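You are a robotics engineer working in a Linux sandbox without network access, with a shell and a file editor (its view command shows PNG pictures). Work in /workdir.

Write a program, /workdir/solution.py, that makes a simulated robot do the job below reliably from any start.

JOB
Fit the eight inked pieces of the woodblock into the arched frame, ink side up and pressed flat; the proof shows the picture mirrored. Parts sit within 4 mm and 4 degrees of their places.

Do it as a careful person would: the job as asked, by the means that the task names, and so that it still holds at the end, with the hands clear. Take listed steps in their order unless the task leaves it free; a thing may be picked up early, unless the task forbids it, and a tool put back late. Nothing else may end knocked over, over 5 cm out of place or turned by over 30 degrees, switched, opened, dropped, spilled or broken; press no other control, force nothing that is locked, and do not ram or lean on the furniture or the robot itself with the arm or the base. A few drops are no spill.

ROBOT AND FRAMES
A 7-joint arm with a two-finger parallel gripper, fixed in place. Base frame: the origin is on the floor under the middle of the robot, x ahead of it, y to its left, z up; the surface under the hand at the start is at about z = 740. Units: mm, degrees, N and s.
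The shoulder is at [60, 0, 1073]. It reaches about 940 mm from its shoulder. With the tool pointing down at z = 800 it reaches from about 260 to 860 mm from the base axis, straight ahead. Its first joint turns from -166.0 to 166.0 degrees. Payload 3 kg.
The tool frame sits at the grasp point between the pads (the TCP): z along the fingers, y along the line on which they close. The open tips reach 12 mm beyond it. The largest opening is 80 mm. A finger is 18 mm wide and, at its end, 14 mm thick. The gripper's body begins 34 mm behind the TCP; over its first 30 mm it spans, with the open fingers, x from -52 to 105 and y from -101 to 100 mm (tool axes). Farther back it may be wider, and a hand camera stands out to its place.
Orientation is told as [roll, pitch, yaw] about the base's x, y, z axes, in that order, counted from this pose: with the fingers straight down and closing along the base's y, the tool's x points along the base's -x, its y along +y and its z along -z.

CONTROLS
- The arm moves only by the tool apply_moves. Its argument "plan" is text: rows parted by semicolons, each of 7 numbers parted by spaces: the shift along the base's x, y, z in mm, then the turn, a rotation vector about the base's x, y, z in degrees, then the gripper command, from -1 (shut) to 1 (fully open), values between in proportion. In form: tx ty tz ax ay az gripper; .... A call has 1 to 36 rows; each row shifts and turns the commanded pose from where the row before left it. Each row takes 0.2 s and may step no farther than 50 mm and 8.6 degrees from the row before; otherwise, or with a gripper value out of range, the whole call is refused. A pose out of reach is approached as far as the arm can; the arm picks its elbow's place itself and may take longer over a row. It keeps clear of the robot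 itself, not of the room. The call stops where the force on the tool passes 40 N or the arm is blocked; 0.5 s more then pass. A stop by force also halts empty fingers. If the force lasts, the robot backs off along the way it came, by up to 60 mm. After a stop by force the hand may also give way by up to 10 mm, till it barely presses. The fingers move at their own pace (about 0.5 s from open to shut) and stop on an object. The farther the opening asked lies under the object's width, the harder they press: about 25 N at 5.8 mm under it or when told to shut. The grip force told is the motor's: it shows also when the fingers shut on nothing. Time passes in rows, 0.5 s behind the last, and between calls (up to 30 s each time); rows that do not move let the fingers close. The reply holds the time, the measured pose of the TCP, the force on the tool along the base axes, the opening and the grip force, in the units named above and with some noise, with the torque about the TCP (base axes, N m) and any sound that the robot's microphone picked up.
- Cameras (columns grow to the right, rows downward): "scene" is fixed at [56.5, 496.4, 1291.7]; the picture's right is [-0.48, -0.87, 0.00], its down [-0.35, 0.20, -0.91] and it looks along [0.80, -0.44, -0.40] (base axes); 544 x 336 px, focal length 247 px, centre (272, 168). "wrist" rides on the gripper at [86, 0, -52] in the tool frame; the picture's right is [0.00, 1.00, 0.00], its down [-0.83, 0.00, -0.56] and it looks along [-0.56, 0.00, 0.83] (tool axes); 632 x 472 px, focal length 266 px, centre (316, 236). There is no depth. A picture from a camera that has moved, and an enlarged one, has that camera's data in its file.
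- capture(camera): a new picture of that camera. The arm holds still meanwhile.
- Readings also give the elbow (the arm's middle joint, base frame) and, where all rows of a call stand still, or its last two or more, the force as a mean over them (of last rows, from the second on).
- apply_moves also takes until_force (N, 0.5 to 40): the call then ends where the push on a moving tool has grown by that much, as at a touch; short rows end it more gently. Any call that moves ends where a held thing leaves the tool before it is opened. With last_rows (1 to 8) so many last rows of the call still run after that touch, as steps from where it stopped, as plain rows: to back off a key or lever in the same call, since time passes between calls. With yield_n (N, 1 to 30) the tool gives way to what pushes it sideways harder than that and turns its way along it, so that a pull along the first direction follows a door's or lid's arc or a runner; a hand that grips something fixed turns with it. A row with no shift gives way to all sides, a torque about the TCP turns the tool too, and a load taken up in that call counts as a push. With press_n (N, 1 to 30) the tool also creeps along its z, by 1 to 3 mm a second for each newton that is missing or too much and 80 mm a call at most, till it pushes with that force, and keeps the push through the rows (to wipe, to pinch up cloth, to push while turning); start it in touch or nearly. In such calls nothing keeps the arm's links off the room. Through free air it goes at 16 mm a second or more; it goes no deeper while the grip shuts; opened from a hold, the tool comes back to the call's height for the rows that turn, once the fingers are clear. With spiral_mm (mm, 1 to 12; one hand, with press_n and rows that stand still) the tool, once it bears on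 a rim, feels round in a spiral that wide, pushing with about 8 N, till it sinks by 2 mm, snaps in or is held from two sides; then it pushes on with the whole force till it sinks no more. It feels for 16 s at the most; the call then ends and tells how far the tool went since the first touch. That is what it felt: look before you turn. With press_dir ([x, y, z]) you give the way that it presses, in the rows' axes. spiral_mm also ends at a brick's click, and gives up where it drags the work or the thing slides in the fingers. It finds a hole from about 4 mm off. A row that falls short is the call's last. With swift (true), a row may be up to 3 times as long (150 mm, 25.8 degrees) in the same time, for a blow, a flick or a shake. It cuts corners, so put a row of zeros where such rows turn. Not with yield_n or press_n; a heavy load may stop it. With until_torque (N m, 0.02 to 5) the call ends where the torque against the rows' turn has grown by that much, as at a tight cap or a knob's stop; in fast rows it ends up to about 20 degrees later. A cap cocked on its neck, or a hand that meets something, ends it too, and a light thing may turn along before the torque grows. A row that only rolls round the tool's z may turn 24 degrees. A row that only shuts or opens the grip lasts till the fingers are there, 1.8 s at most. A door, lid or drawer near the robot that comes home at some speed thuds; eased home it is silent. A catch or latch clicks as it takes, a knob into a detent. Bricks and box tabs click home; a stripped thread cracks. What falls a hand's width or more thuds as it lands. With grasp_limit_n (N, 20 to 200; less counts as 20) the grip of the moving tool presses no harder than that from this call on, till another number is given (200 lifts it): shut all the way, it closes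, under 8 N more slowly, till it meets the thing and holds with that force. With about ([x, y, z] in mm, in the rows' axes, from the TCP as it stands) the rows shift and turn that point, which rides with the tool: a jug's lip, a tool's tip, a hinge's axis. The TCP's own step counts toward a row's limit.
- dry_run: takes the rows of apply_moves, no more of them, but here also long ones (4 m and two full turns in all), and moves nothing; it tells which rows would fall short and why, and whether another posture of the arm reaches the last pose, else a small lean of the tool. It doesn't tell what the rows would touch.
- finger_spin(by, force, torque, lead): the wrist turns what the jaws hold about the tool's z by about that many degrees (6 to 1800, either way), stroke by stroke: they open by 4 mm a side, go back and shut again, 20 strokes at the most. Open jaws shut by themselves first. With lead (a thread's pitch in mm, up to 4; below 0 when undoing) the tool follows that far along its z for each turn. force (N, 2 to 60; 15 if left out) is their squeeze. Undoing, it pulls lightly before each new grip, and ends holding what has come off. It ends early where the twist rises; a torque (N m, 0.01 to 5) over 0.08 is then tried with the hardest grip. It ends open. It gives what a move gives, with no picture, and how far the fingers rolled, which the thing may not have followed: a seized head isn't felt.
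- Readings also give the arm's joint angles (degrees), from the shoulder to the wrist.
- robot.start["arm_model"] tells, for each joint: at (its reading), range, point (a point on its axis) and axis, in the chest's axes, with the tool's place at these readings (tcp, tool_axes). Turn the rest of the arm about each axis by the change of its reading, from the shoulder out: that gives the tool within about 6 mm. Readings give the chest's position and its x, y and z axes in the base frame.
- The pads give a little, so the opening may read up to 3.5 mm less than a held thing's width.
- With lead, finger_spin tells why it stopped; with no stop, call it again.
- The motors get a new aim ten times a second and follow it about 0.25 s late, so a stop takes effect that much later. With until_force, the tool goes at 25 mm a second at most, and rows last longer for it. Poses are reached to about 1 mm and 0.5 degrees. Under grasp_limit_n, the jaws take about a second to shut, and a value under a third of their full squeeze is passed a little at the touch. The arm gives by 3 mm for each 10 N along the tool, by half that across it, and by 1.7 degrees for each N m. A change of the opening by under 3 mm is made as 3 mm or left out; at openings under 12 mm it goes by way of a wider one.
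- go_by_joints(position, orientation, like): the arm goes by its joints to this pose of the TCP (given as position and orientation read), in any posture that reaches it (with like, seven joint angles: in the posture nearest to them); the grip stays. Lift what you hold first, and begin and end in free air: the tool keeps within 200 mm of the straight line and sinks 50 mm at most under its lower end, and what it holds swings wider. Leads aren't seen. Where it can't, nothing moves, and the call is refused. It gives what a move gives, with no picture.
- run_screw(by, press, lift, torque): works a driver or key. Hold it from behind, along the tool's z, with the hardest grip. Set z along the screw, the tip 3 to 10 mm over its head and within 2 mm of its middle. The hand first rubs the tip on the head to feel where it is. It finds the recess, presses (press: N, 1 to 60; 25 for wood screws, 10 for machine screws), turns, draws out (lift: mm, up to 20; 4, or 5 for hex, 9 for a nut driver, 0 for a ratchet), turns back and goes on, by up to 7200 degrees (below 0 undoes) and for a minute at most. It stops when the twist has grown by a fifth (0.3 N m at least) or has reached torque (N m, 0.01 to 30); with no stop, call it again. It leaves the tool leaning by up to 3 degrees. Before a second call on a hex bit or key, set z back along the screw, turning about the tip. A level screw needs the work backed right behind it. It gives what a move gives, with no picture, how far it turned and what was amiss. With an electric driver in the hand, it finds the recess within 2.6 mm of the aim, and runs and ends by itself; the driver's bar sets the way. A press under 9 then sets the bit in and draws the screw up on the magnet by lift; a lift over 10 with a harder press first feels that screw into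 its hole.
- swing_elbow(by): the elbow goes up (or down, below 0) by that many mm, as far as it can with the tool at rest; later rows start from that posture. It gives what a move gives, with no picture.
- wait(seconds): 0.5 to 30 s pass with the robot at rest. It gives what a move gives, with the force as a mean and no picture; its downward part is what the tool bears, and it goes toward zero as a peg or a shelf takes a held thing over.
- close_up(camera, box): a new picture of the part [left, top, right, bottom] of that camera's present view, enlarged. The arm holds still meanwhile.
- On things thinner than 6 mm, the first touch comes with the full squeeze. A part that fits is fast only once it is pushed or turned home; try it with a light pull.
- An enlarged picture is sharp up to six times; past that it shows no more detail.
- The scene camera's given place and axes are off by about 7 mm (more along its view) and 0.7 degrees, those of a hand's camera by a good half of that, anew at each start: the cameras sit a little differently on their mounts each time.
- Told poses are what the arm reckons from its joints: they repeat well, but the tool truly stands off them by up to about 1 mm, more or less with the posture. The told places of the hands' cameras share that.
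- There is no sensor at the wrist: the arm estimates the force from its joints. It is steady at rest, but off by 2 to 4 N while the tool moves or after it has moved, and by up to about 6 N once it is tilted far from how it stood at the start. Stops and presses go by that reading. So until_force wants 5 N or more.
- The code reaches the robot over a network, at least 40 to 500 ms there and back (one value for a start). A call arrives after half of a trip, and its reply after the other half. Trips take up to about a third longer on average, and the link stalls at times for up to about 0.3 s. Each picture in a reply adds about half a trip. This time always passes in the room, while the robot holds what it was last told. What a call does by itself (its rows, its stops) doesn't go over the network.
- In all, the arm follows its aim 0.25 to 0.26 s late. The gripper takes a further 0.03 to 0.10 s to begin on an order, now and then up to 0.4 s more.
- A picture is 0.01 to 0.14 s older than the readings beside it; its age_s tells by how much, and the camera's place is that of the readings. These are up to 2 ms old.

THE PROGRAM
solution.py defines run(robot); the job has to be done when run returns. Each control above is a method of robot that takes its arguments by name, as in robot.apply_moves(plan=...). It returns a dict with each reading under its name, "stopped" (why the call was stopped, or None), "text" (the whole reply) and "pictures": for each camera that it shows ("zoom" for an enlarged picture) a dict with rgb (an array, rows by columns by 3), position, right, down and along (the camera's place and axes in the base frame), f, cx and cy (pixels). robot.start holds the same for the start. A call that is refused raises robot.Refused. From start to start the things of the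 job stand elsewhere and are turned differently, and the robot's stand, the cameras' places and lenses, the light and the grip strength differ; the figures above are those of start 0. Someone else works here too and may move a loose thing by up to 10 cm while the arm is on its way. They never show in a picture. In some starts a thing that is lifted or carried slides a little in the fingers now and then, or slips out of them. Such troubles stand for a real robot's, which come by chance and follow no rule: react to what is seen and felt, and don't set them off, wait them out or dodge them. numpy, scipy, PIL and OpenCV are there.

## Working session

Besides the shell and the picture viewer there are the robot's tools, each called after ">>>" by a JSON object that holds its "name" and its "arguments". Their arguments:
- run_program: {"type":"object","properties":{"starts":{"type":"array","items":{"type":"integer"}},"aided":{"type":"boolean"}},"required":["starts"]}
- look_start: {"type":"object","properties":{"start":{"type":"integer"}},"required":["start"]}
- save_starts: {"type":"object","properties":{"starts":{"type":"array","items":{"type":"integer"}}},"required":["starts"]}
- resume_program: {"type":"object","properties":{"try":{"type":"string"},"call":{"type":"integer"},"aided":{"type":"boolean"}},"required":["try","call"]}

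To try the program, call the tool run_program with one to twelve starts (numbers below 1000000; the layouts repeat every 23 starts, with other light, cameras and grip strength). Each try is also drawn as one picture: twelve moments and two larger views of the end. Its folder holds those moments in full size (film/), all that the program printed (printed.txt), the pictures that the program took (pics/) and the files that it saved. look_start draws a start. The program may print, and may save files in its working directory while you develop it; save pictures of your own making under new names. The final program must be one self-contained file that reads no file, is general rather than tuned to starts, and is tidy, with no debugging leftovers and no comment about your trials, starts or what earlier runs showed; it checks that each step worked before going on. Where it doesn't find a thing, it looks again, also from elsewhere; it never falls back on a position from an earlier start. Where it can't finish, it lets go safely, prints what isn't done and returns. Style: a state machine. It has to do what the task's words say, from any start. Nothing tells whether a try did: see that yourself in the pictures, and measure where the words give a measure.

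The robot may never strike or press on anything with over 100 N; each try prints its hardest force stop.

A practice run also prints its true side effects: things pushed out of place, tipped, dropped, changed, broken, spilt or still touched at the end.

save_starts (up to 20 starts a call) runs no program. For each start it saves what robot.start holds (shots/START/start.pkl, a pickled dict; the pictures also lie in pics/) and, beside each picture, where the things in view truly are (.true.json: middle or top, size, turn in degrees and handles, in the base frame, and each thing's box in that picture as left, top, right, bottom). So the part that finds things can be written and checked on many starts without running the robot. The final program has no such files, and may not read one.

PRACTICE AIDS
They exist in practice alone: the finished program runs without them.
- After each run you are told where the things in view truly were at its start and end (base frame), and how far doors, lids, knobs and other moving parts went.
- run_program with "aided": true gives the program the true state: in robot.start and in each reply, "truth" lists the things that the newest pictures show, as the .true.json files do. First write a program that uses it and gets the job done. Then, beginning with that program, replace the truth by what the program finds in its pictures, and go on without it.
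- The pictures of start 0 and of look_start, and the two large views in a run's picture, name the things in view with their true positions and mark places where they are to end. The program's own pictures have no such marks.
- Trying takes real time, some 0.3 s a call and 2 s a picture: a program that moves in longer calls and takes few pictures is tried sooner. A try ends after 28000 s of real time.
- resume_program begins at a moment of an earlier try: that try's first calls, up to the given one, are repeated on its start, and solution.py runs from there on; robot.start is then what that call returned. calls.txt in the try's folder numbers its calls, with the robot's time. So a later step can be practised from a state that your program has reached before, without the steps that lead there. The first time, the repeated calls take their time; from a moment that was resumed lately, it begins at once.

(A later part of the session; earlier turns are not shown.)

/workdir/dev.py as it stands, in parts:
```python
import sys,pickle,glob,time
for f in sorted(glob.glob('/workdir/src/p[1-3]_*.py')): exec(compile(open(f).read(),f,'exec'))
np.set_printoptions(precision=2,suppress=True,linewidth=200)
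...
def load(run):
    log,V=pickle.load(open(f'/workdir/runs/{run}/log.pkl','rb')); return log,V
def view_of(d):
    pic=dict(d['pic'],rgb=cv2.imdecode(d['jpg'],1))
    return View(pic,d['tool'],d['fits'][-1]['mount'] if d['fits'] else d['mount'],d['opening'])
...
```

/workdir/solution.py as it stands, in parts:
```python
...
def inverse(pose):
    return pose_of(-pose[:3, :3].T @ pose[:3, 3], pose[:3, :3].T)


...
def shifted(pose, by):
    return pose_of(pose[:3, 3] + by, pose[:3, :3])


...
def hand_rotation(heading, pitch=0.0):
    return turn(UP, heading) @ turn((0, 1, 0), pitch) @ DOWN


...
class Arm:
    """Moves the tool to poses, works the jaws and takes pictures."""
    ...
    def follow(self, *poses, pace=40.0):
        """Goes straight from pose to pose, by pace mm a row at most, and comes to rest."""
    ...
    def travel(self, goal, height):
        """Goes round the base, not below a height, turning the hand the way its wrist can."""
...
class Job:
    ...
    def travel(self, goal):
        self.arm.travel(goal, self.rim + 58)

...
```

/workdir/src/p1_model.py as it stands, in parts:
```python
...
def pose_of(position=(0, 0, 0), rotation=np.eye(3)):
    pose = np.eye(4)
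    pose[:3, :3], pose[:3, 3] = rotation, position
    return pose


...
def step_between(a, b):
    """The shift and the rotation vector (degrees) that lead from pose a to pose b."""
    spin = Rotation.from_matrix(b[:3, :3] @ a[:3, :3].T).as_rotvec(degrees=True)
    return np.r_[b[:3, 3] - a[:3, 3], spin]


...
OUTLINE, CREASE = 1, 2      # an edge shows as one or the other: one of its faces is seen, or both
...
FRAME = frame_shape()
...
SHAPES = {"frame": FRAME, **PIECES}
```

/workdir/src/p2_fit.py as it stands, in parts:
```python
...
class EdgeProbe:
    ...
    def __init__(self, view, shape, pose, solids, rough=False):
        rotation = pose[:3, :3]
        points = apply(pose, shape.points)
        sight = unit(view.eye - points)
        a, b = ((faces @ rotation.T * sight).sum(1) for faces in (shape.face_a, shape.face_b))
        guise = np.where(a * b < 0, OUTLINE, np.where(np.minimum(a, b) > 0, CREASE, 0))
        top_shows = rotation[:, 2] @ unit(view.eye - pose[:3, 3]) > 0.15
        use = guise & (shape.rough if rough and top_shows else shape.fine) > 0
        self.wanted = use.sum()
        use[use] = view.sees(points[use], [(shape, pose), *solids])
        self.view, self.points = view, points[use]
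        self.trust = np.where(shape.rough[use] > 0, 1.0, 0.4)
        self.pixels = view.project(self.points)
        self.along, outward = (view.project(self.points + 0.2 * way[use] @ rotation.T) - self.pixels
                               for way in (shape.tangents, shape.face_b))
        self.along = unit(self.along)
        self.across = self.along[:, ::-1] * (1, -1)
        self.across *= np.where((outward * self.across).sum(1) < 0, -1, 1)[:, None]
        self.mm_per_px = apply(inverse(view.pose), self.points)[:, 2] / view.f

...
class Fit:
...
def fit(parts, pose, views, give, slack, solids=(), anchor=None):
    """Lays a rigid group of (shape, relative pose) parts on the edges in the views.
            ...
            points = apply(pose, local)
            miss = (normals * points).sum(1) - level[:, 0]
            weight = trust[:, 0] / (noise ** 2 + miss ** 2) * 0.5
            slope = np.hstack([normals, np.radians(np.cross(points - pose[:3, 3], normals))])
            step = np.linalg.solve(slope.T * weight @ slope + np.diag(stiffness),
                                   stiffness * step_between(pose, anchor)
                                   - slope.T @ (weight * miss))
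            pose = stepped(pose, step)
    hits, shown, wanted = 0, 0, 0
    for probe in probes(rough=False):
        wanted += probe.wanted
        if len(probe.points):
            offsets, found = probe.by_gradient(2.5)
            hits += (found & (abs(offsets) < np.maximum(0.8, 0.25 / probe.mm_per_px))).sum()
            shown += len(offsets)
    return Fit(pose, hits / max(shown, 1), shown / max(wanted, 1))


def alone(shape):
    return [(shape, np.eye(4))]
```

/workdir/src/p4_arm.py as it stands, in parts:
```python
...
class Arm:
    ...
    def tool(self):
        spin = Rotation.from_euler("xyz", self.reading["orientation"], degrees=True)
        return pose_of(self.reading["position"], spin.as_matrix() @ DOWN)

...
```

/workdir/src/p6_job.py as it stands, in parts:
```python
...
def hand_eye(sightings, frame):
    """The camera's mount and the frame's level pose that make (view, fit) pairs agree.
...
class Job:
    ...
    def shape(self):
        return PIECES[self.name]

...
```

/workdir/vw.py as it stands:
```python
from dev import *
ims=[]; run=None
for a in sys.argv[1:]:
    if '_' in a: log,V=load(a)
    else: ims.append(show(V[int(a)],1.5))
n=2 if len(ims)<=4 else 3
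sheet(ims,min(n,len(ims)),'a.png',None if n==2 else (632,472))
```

```bash
cd /workdir; python - <<'E'
p=open('src/p2_fit.py').read()
p=p.replace('''        self.trust = np.where(shape.rough[use] > 0, 1.0, 0.4)
''','''        self.trust = np.where((guise & shape.rough)[use] > 0, 1.0, 0.4)
        self.telling = (guise & (shape.rough | OUTLINE))[use] > 0       # the others may not show
''')
p=p.replace('''            hits += (found & (abs(offsets) < np.maximum(0.8, 0.25 / probe.mm_per_px))).sum()
            shown += len(offsets)
    return Fit(pose, hits / max(shown, 1), shown / max(wanted, 1))''','''            hits += list((found & (abs(offsets) < np.maximum(0.8, 0.35 / probe.mm_per_px)))[probe.telling])
            shown += len(offsets)
    return Fit(pose, sum(hits) / max(len(hits), 1), shown / max(wanted, 1))''').replace("hits, shown, wanted = 0, 0, 0","hits, shown, wanted = [], 0, 0")
open('src/p2_fit.py','w').write(p)
E
sed -i 's#src/p\[1-3\]_#src/p[1-9]_#' dev.py
cat > t20.py <<'E'
from dev import *
for run in sys.argv[1:]:
    log,V=load(run)
    views=[view_of(d) for d in V[1:5]]; frame=V[1]['fits'][0]['init']
    for v in views: v.mount=V[0]['mount']
    for slack in (12,5,2):
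        S=[(v,fit(alone(FRAME),frame,[v],(10,10,10,2,2,5),slack)) for v in views]
        mount,frame,err=hand_eye(S,frame)
        for v in views: v.mount=mount
    print(run,[round(f.match,2) for v,f in S],err,frame[:3,3],mount[:3,3],V[10]['mount'][:3,3])
    for i,d in enumerate(V[:75]):
        fs=[f for f in d['fits'] if f['parts'][0][0]=='frame']
        if i<5 or not fs: continue
        f=fs[0]; v=view_of(d); v.mount=mount
        solids=[(SHAPES[n],p) for n,p in f['solids']]
        seated=[(SHAPES[n],SHAPES[n].home) for n,p in f['parts'][1:]]
        a=fit(alone(FRAME),frame,[v],(3,3,.5,.1,.1,1),1.5,solids+[(s,frame@p) for s,p in seated])
        b=fit(alone(FRAME),frame,[v],(3,3,3,.1,.1,1),1.5,solids+[(s,frame@p) for s,p in seated])
        c=fit(alone(FRAME)+seated,frame,[v],(3,3,.5,.1,.1,1),1.5,solids)
        print(i,len(seated),'z%.0f'%v.tool[2,3],'%.2f/%.2f'%(a.match,a.seen),step_between(frame,a.pose)[[0,1,2,5]],'%.2f'%b.match,step_between(frame,b.pose)[[0,1,2,5]],'%.2f'%c.match,step_between(frame,c.pose)[[0,1,2,5]])
E
python t20.py 008_start12
```

```text
008_start12 [np.float64(0.99), np.float64(0.97), np.float64(0.97), np.float64(0.8)] 0.1155731823371812 [567.84  49.9  772.58] [ 89.16  -2.05 -54.82] [ 89.33  -2.3  -54.51]
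23 0 z827 1.00/0.55 [ 0.26  0.84 -0.01 -0.1 ] 1.00 [ 0.26  0.84 -0.01 -0.1 ] 1.00 [ 0.26  0.84 -0.01 -0.1 ]
24 0 z814 0.98/0.46 [ 0.35  0.83 -0.09 -0.02] 0.98 [ 0.35  0.83 -0.09 -0.02] 0.98 [ 0.35  0.83 -0.09 -0.02]
25 0 z869 0.99/0.79 [ 0.21  0.62 -0.25  0.02] 0.99 [ 0.21  0.62 -0.25  0.02] 0.99 [ 0.21  0.62 -0.25  0.02]
26 0 z869 0.99/0.77 [ 0.82 -0.03  0.07 -0.06] 0.99 [ 0.82 -0.03  0.07 -0.06] 0.99 [ 0.82 -0.03  0.07 -0.06]
27 0 z870 0.99/0.79 [ 0.08  0.61 -0.33 -0.02] 0.99 [ 0.08  0.61 -0.33 -0.02] 0.99 [ 0.08  0.61 -0.33 -0.02]
30 1 z825 0.84/0.34 [ 1.16 -0.02  0.2  -0.03] 0.78 [ 1.19 -0.19  0.87 -0.04] 0.66 [ 1.23  0.27 -0.67  0.11]
31 1 z813 0.81/0.31 [ 1.13 -0.02  0.52 -0.05] 0.94 [ 1.16 -0.32  1.4  -0.08] 0.74 [ 1.11  0.45 -0.88  0.04]
32 1 z869 0.97/0.76 [ 1.31  0.24  0.08 -0.06] 0.97 [ 1.31  0.24  0.08 -0.06] 0.78 [ 1.42  0.33 -0.42  0.1 ]
33 1 z869 0.96/0.75 [ 0.87  0.13 -0.01 -0.08] 0.96 [ 0.87  0.13 -0.01 -0.08] 0.79 [ 0.98  0.22 -0.54  0.12]
37 2 z826 0.82/0.46 [ 0.51  0.4  -0.06  0.09] 0.82 [ 0.52  0.41 -0.06  0.09] 0.80 [ 0.48  0.3  -0.18  0.12]
38 2 z814 0.76/0.36 [ 0.74 -0.    0.12 -0.  ] 0.76 [ 0.74 -0.    0.12 -0.  ] 0.77 [ 0.73 -0.09 -0.27 -0.02]
39 2 z869 0.99/0.68 [0.57 0.32 0.22 0.04] 0.99 [0.57 0.33 0.22 0.04] 0.81 [ 0.58  0.19 -0.05  0.04]
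40 2 z869 0.99/0.71 [0.4  0.16 0.09 0.04] 0.99 [0.4  0.17 0.1  0.04] 0.82 [ 0.42  0.04 -0.18  0.03]
43 3 z826 0.97/0.55 [ 1.09  0.28 -0.75 -0.01] 0.98 [ 1.09  0.29 -0.75 -0.  ] 0.87 [ 1.09  0.29 -0.75  0.05]
44 3 z814 0.98/0.48 [ 0.86 -0.19  0.21 -0.07] 0.98 [ 0.86 -0.19  0.21 -0.07] 0.90 [ 0.9  -0.01  0.12  0.06]
45 3 z869 0.97/0.78 [ 0.83  0.16  0.15 -0.06] 0.97 [ 0.83  0.16  0.15 -0.06] 0.86 [ 0.85  0.06  0.1  -0.04]
46 3 z869 0.98/0.78 [ 1.    0.04 -0.08 -0.02] 0.98 [ 1.    0.04 -0.08 -0.02] 0.85 [ 1.02  0.01 -0.1   0.02]
49 4 z827 0.92/0.58 [-0.19  0.16 -0.19 -0.05] 0.92 [-0.19  0.15 -0.2  -0.05] 0.74 [-0.31  0.08 -0.22  0.03]
50 4 z814 0.80/0.56 [-0.34  0.11  0.02  0.03] 0.80 [-0.34  0.11  0.02  0.03] 0.75 [-0.38  0.25  0.03  0.05]
51 4 z870 0.83/0.86 [-0.35 -0.07 -0.11 -0.05] 0.83 [-0.35 -0.07 -0.11 -0.05] 0.77 [-0.48  0.15 -0.03 -0.07]
52 4 z869 0.88/0.86 [-0.6  -0.09 -0.15  0.01] 0.88 [-0.6  -0.09 -0.15  0.01] 0.82 [-0.65  0.29 -0.08  0.01]
55 5 z825 0.88/0.49 [ 0.49 -0.34 -0.32 -0.15] 0.88 [ 0.49 -0.34 -0.33 -0.15] 0.65 [ 0.37  0.64 -0.59 -0.02]
56 5 z813 0.83/0.45 [ 0.48  0.35  0.04 -0.01] 0.83 [ 0.47  0.35  0.04 -0.01] 0.71 [ 0.08  0.22 -0.87 -0.05]
57 5 z870 0.92/0.71 [ 0.07 -0.39 -0.03 -0.16] 0.92 [ 0.07 -0.39 -0.03 -0.16] 0.79 [-0.1   0.71 -0.27  0.06]
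58 5 z869 0.93/0.73 [ 0.23 -0.26 -0.28 -0.07] 0.93 [ 0.23 -0.26 -0.28 -0.07] 0.80 [ 0.03  0.86 -0.52  0.16]
66 6 z826 1.00/0.21 [-1.5  -0.64  0.3   0.43] 1.00 [-1.49 -0.63  0.31  0.43] 0.55 [-1.12 -0.74  0.07  0.35]
67 6 z813 1.00/0.14 [-0.28 -0.29 -0.13  0.03] 1.00 [-0.83 -0.24  0.04  0.04] 0.56 [-0.48 -0.39 -0.18  0.16]
68 6 z813 1.00/0.17 [-0.75 -0.25  0.15 -0.06] 1.00 [-0.74 -0.24  0.2  -0.06] 0.62 [-0.7  -0.42 -0.03 -0.01]
69 6 z870 1.00/0.46 [-0.38  0.05 -0.05 -0.08] 1.00 [-0.38  0.05 -0.05 -0.08] 0.64 [-0.17  0.03  0.17 -0.04]
70 6 z870 1.00/0.46 [-0.45 -0.32 -0.06 -0.08] 1.00 [-0.45 -0.32 -0.06 -0.08] 0.65 [-0.2  -0.33  0.14 -0.04]
73 7 z826 0.93/0.50 [ 0.34 -0.5   0.01  0.01] 0.93 [ 0.34 -0.5   0.01  0.01] 0.74 [ 0.74 -0.37 -0.01  0.18]
74 7 z814 0.92/0.45 [ 0.19 -0.53 -0.14  0.02] 0.91 [ 0.19 -0.53 -0.14  0.02] 0.72 [ 0.66 -0.36 -0.14  0.18]
```

```bash
cd /workdir; cat > t21.py <<'E'
from dev import *
log,V=load('008_start12')
D=[]
for i,d in enumerate(V):
    p=d['pic']; C=pose_of(p['position'],Rotation.from_matrix(np.c_[p['right'],p['down'],p['along']]).as_matrix())
    D.append(step_between(d['tool']@V[0]['mount'],C))
    if 22<i<34: print(i,D[-1],p.get('age_s'),p['position'],p['right'])
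print(np.std(D,0))
# settle behaviour
k=0
for a,b in zip(log,log[1:]):
    rows=b[1]; tot=rows[:,:6].sum(0)
    if 0<abs(tot).max()<3 and k<25:
        A=pose_of(a[3]['position'],Rotation.from_euler('xyz',a[3]['orientation'],degrees=True).as_matrix()); B=pose_of(b[3]['position'],Rotation.from_euler('xyz',b[3]['orientation'],degrees=True).as_matrix())
        print(tot,step_between(A,B)); k+=1
print([l[3]['text'] for l in log if l[3]['stopped']][0])
E
python t21.py
```

```text
23 [ 1.12 -0.05 -0.1   0.01 -0.05  0.07] 0.033 [507.5 153.2 876.4] [ 1.    0.02 -0.02]
24 [ 1.08  0.05 -0.3   0.02 -0.01 -0.02] 0.038 [508.4 154.2 863.5] [ 1.    0.01 -0.03]
25 [ 1.29  0.2  -0.05 -0.01  0.06 -0.07] 0.037 [509.5 131.8 920. ] [1.   0.01 0.  ]
26 [ 0.27  0.43 -0.5   0.    0.03  0.04] 0.04 [509.  131.5 918.9] [ 1.    0.01 -0.  ]
27 [ 1.06  0.19 -0.25 -0.03 -0.06 -0.01] 0.05 [510.4 130.9 920. ] [ 1.  0. -0.]
28 [-0.25 -1.33 -0.    0.06  0.04 -0.06] 0.054 [590.1 251.6 898.6] [-1.   -0.07 -0.  ]
29 [-0.07 -1.14 -0.55  0.06  0.01  0.05] 0.022 [594.5 250.8 871.4] [-1.   -0.08 -0.  ]
30 [ 1.04 -1.23 -0.05 -0.   -0.05 -0.06] 0.033 [638.8 126.1 874.6] [ 0. -1.  0.]
31 [ 1.05 -1.18 -0.05 -0.   -0.06 -0.05] 0.051 [639.8 127.  863.2] [ 0.01 -1.    0.  ]
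32 [ 0.62 -1.43 -0.15  0.05 -0.02  0.02] 0.024 [640.1 126.5 919.4] [ 0.01 -1.    0.  ]
33 [ 0.96 -0.76 -0.3  -0.05 -0.01  0.06] 0.039 [639.4 126.  919.6] [ 0.01 -1.   -0.  ]
[0.53 0.59 0.18 0.04 0.04 0.07]
[ 0.   0.   0.  -0.5  0.   0. ] [ 0.1  -0.2   0.   -0.6  -0.05  0.  ]
[1.  0.  0.  0.  0.5 0. ] [ 1.5   0.3   0.1  -0.01  0.5   0.6 ]
[-1.   0.   0.   0.   0.  -0.5] [-1.2 -0.3  0.3  0.  -0.  -0.5]
[1. 1. 0. 0. 0. 0.] [ 1.7  1.3 -0.4  0.1  0.   0.1]
[-1. -1.  0.  0.  0.  0.] [-0.9 -1.1  0.  -0.1 -0.  -0.1]
[0. 0. 1. 0. 0. 0.] [ 0.    0.1   1.2  -0.03 -0.1   0.  ]
[ 0.  0. -1.  0.  0.  0.] [-0.1 -0.1 -1.   0.   0.   0. ]
[ 0.   0.   0.   0.   0.  -0.5] [ 0.   0.1  0.  -0.   0.  -0.5]
[ 0.  0. -1.  0.  0.  0.] [ 0.1  0.1 -0.9  0.   0.   0. ]
[ 0.  -1.   0.   0.   0.5  0. ] [ 0.3  -1.2   0.3   0.34  0.89  0.  ]
[ 0.   1.   0.   0.  -0.5  0. ] [-0.1  -0.1   0.2   0.06 -0.56 -0.  ]
[0. 1. 0. 0. 0. 0.] [-0.2  1.6 -0.3  0.   0.   0. ]
[0.  0.  0.  0.5 0.  0. ] [ 0.   -0.2   0.1   0.5   0.03 -0.  ]
[ 0.79  0.2   0.26  0.22 -0.01 -0.14] [ 1.1  0.   0.1  0.  -0.  -0.1]
[-1.  0.  0.  0.  0.  0.] [-1.2 -0.1  0.3  0.   0.   0. ]
[ 0.   0.   0.   0.   0.  -0.5] [ 0.  -0.1  0.   0.   0.  -0.5]
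time_s: 93.7
position: [512.3, -24.4, 795.2]
orientation: [-0.1, 0.1, -89.6]
contact_force: [0.2, -0.7, 2.3]
ft_torque: [0.0, -0.04, 0.02]
gripper_width: 0.0
grasp_force: 25.9
joint angles: [13.3, 19.0, -13.7, 144.9, 15.3, 17.2, 75.3]
elbow: [238.0, 21.9, 1346.1]
joints allow a turn about the tool's z of: [80.0, -340.0]
chest position: [-0.0, 0.1, 1073.0]
chest axes: [[1.0, 0.0, 0.0], [0.0, 1.0, 0.0], [0.0, 0.0, 1.0]]
stopped in row 12: the force on the tool changed by as much as was asked; the commanded pose now lies on the row's line, as far along as the tool got
```

```bash
cd /workdir; cp solution.py /tmp/sol_keep.py; python - <<'E'
import glob
src=''.join(open(f).read() for f in sorted(glob.glob('/workdir/src/p[1-4]_*.py')))
src+='''
def run(robot):
    a=Arm(robot); np.set_printoptions(precision=2,suppress=True,linewidth=200)
    def cam():
        p=robot.close_up(camera='wrist',box=[100,100,200,175])['pictures']['zoom']
        C=pose_of(p['position'],Rotation.from_matrix(np.c_[p['right'],p['down'],p['along']]).as_matrix())
        return C@inverse(a.mount)
    G=pose_of([520,60,880],hand_rotation(-90))
    for k,step in enumerate(([0,0,0],[0,0,60],[0,0,-12],[30,20,0],[1,0,0])):
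        G=shifted(G,step)
        if k==0: a.travel(G,860)
        else: a.follow(G)
        print('move',step,step_between(G,a.tool))
        print('   cam',step_between(G,cam()))
        for i in range(3):
            a.reading=robot.wait(seconds=0.5) if k%2 else robot.apply_moves(plan='0 0 0 0 0 0 1')
            print('  read',step_between(G,a.tool))
        print('   cam',step_between(G,cam()))
'''
open('/workdir/solution.py','w').write(src)
E
```

```text
(no output)
```

>>> {"name": "run_program", "arguments": {"starts": [12], "aided": true}}

```text
start 12: the program ran to its end; ended at 32 s after 30 calls; force stops 0; side effects: none; picture: runs/009_start12/film.png
truly, at the start (base frame, mm): arched block frame middle [568.0, 50.0, 762.0], turned -90.0 degrees; street piece middle [497.0, 305.0, 763.0], turned 88.0 degrees; gabled house piece middle [587.0, 334.0, 763.0], turned -176.0 degrees; stepped house piece middle [580.0, -210.0, 763.0], turned 127.0 degrees; low house piece middle [587.0, 217.0, 763.0], turned -108.0 degrees; tree piece middle [427.0, -45.0, 751.0], turned 95.0 degrees; sun piece middle [489.0, -303.0, 763.0], turned 175.0 degrees; day sky piece middle [727.0, 289.0, 763.0], turned 29.0 degrees; evening sky piece middle [758.0, 7.0, 763.0], turned 38.0 degrees; inking board middle [625.0, 50.0, 746.0], turned -90.0 degrees
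truly, at the end (base frame, mm): arched block frame middle [568.0, 50.0, 762.0], turned -90.0 degrees; street piece middle [497.0, 305.0, 763.0], turned 88.0 degrees; gabled house piece middle [587.0, 334.0, 763.0], turned -176.0 degrees; stepped house piece middle [580.0, -210.0, 763.0], turned 127.0 degrees; low house piece middle [587.0, 217.0, 763.0], turned -108.0 degrees; tree piece middle [427.0, -45.0, 751.0], turned 95.0 degrees; sun piece middle [489.0, -303.0, 763.0], turned 175.0 degrees; day sky piece middle [727.0, 289.0, 763.0], turned 29.0 degrees; evening sky piece middle [758.0, 7.0, 763.0], turned 38.0 degrees; inking board middle [625.0, 50.0, 746.0], turned -90.0 degrees
move [0, 0, 0] [ 0.1 -0.4 -0.7  0.2 -0.  -0.1]
   cam [ 0.92 -0.23 -0.78  0.19  0.05 -0.09]
  read [ 0.1 -0.4 -0.6  0.2 -0.  -0.1]
  read [ 0.1 -0.4 -0.6  0.2 -0.  -0.1]
  read [ 0.1 -0.4 -0.6  0.2 -0.  -0.1]
   cam [ 0.92 -0.23 -0.78  0.19  0.05 -0.09]
move [0, 0, 60] [-0.4  0.6  0.  -0.3 -0.1 -0.1]
   cam [ 0.75  0.47 -0.3  -0.26 -0.06 -0.14]
  read [-0.4  0.5 -0.2 -0.3  0.  -0.1]
  read [-0.4  0.6 -0.2 -0.3  0.  -0.1]
  read [-0.4  0.5 -0.2 -0.3  0.  -0.1]
   cam [ 0.75  0.47 -0.31 -0.26 -0.06 -0.13]
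move [0, 0, -12] [-0.3 -0.6  0.1  0.2  0.   0.4]
   cam [ 0.77 -0.68 -0.06  0.24 -0.03  0.36]
  read [-0.3 -0.6  0.1  0.2  0.   0.4]
  read [-0.3 -0.6  0.1  0.2  0.   0.4]
  read [-0.3 -0.6  0.1  0.2  0.   0.4]
   cam [ 0.76 -0.68 -0.06  0.24 -0.02  0.36]
move [30, 20, 0] [ 0.6  0.2  0.  -0.3  0.  -0.1]
   cam [ 1.52  0.28 -0.22 -0.25 -0.06 -0.15]
  read [ 0.6  0.1  0.  -0.3 -0.1 -0.1]
  read [ 0.6  0.1  0.  -0.3 -0.1 -0.1]
  read [ 0.6  0.1  0.  -0.3 -0.1 -0.1]
   cam [ 1.45  0.28 -0.22 -0.25 -0.07 -0.14]
move [1, 0, 0] [-0.4  0.   0.   0.2 -0.  -0.1]
   cam [ 0.49  0.21 -0.26  0.24 -0.03 -0.16]
  read [-0.4  0.   0.   0.2 -0.  -0.1]
  read [-0.4  0.   0.   0.2 -0.  -0.1]
  read [-0.4  0.   0.   0.2 -0.  -0.1]
   cam [ 0.49  0.21 -0.26  0.24 -0.03 -0.16]
```

```bash
cd /workdir; python vw.py 008_start12 6 16 18 75; tail -42 runs/008_start12/trace.txt | grep -v ' mv ' | cut -c1-200 | head -30;  grep -v ' mv ' runs/008_start6/trace.txt | grep -E 'find|inspect|recover|INTERR|approach' | cut -c1-220 | head -30
```

```text
[433] press evening sky -> check
[435] check evening sky -> choose #70(fram 0.81/0.61)(even 0.98/0.87) off [-0.37, 0.42,-0.48, 0.33,-0.46, 0.07]
[439] approach sun -> take #71(sun 0.97/0.99) piece [ 487.78,-305.43, 774.37] tilt 0 r 526 grasp [0.  ,4.07,3.  ] hd 180 lean 0 roll 0 w 42 c 0.7
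[449] take sun -> carry
[453] carry sun -> align #72(sun 0.97/0.70) inhand [-0.36, 0.15, 0.14,-0.11, 0.15,-0.03] w 41.4
[456] align sun -> align #73(sun 0.92/0.70)(fram 0.75/0.46) err [  1.6 , -0.33,-12.27,  0.12, -0.46,  0.1 ] fr [568.21, 49.13,-89.44]
[456] align sun -> lower #74(sun 0.94/0.70)(fram 0.70/0.42) err [ 0.15, 0.11,-0.29, 0.01, 0.13, 0.21] fr [568.09, 49.08,-89.44]
[462] lower sun -> let_go
[465] let_go sun -> check
[466] check sun -> press #75(fram 0.72/0.72)(sun 0.93/0.80) off [ 0.61, 0.84,-0.29, 0.2 ,-0.03,-0.9 ]
[473] press sun -> check
[475] check sun -> choose #76(fram 0.72/0.73)(sun 0.90/0.80) off [ 0.68, 0.97,-0.16, 0.14, 0.14,-0.78]
[475] choose sun -> inspect
[479] inspect sun -> choose #77(fram 0.84/0.73)(stre 0.86/0.67)(gabl 0.97/0.89)(tree 0.95/0.86)(step 0.96/0.88)(low  0.94/1.00)(day  0.79/0.73)(even 0.91/0.78)(sun 0.94/0.88)
   street[ 0.01, 0.3 ,-0.7 ,-3.86,-0.26, 0.09]
   gabled house[-0.22,-0.51,-1.17, 0.56, 1.25,-0.13]
   stepped house[-0.59,-0.19,-0.71, 0.22,-0.56,-0.02]
   low house[-1.22,-0.09, 0.34,-2.09,-2.81, 0.  ]
   day sky[ 0.45, 0.14, 0.43, 0.04, 0.  ,-0.17]
   evening sky[-0.05, 0.68,-0.63,-0.  , 0.53, 0.19]
   sun[ 0.34, 1.03,-0.38, 0.71,-0.18,-0.64]
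[479] choose tree -> find_pieces
[483] find_pieces tree -> choose #78 #79(tree 0.94/0.81)
[483] approach tree -> choose
[483] approach tree -> choose
[483] approach tree -> choose
[483] approach tree -> choose
[483] approach tree -> choose
[483] choose tree -> inspect
[498] inspect tree -> None #80(fram 0.91/0.75)(stre 0.88/0.78)(gabl 0.98/0.88)(step 0.97/0.80)(low  0.92/1.00)(day  0.79/0.73)(even 0.91/0.78)(sun 0.95/0.87)
[4] find_frame None -> calibrate #0(fram 0.99/1.00)
[20] calibrate None -> find_pieces #1(fram 0.91/0.97) #2(fram 0.95/1.00) #3(fram 0.94/1.00) #4(fram 0.95/1.00) frame [559.95,104.42,771.73] mount [ 84.07, -0.2 ,-52.19]
[32] find_pieces None -> choose #5 #6(stre 0.96/0.99) #7(gabl 0.97/0.81) #8(tree 0.96/1.00) #9(step 0.97/0.97) #10(low  0.95/1.00) #11(even 0.97/1.00) #12(sun 0.98/1.00) #13 #14(day  0.96/0.68)
[37] approach street -> take #15(stre 0.97/1.00) piece [494.96,364.53,773.77] tilt 1 r 568 grasp [-20.33, -1.8 ,  3.44] hd 0 lean 8 roll 0 w 20 c 1.3
[55] align street -> find_frame #18(stre 0.93/0.38)(fram 0.54/0.42) err [ 0.54,-0.16,-0.77,-0.03,-0.77, 0.1 ] fr [560.4 ,104.6 ,-91.07]
[60] find_frame street -> carry #19(fram 0.98/0.66)
[70] align street -> find_frame #22(stre 0.96/0.38)(fram 0.49/0.40) err [ 0.03, 0.94,-1.08,-0.26,-0.78, 0.11] fr [560.3 ,104.62,-91.12]
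[74] find_frame street -> carry #23(fram 0.98/0.66)
[84] align street -> find_frame #26(stre 0.93/0.38)(fram 0.57/0.42) err [-0.14,-0.54,-0.19,-0.13,-0.95, 0.04] fr [560.34,104.74,-91.1 ]
[88] find_frame street -> carry #27(fram 0.99/0.66)
[95] align street -> find_frame #30(stre 0.94/0.38)(fram 0.43/0.44) err [-0.26, 0.24,-0.24, 0.28,-0.58,-0.27] fr [560.46,104.69,-91.1 ]
[99] find_frame street -> carry #31(fram 0.99/0.66)
[107] align street -> find_frame #34(stre 0.96/0.38)(fram 0.52/0.43) err [ 0.19, 0.23,-0.54, 0.07,-0.04, 0.02] fr [560.37,104.86,-91.04]
[112] find_frame street -> carry #35(fram 0.98/0.66)
[122] align street -> find_frame #39(stre 0.96/0.38)(fram 0.55/0.40) err [ 0.32, 0.23, 0.03, 0.1 ,-1.3 , 0.01] fr [560.27,104.85,-91.06]
[127] find_frame street -> carry #40(fram 0.99/0.66)
[192] approach gabled house -> take #47(gabl 0.96/1.00) piece [611.51,426.38,773.75] tilt 0 r 697 grasp [-0.25, 0.  , 3.  ] hd 90 lean 0 roll 0 w 47 c -2.8
[208] find_pieces gabled house -> choose #48 #49(gabl 0.95/1.00) #50(low  0.97/1.00) #51(day  0.98/0.99) #52(even 0.93/0.98) #53 #54(tree 0.98/1.00) #55(step 0.90/0.97) #56(sun 0.97/0.97)
[214] approach gabled house -> take #57(gabl 0.99/1.00) piece [555.2 ,426.77,773.92] tilt 0 r 654 grasp [-0.25,-6.  , 3.  ] hd 90 lean 0 roll 0 w 47 c -1.9
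[253] approach tree -> take #63(tree 0.96/1.00) piece [444.52,-96.49,769.92] tilt 17 r 396 grasp [-0.31, 0.  , 3.  ] hd 90 lean 0 roll 0 w 53 c -2.4
[291] approach stepped house -> take #69(step 0.97/1.00) piece [ 619.03,-190.94, 774.25] tilt 0 r 591 grasp [ 0.,-0., 3.] hd 90 lean 0 roll 0 w 45 c -1.4
[328] approach low house -> take #75(low  0.99/1.00) piece [712.81,144.36,773.64] tilt 0 r 669 grasp [ 0.65,-0.  , 3.  ] hd 90 lean 0 roll 0 w 51 c -1.3
[390] approach low house -> approach #85(low  0.98/0.77) piece [540.83, 87.09,783.14] tilt 2 r 489 grasp [-6.26, 1.41, 6.  ] hd 8 lean 0 roll 6 w 57 c inf
[390] approach low house -> choose
[390] approach low house -> choose
[405] approach day sky -> take #86(day  0.96/0.97) piece [681.03,348.53,773.95] tilt 0 r 712 grasp [ 0.48,-1.67, 3.  ] hd 16 lean 0 roll 0 w 49 c 2.3
[457] approach evening sky -> take #92(even 0.98/0.98) piece [703.11, 18.92,774.42] tilt 1 r 643 grasp [10.39,-8.02, 3.  ] hd 102 lean 0 roll 0 w 56 c -0.0
[494] approach sun -> take #98(sun 0.96/0.99) piece [ 543.32,-173.12, 774.15] tilt 0 r 513 grasp [0.  ,4.07,3.  ] hd 180 lean 0 roll 0 w 42 c 0.5
[540] approach sun -> choose
[540] approach sun -> choose
```

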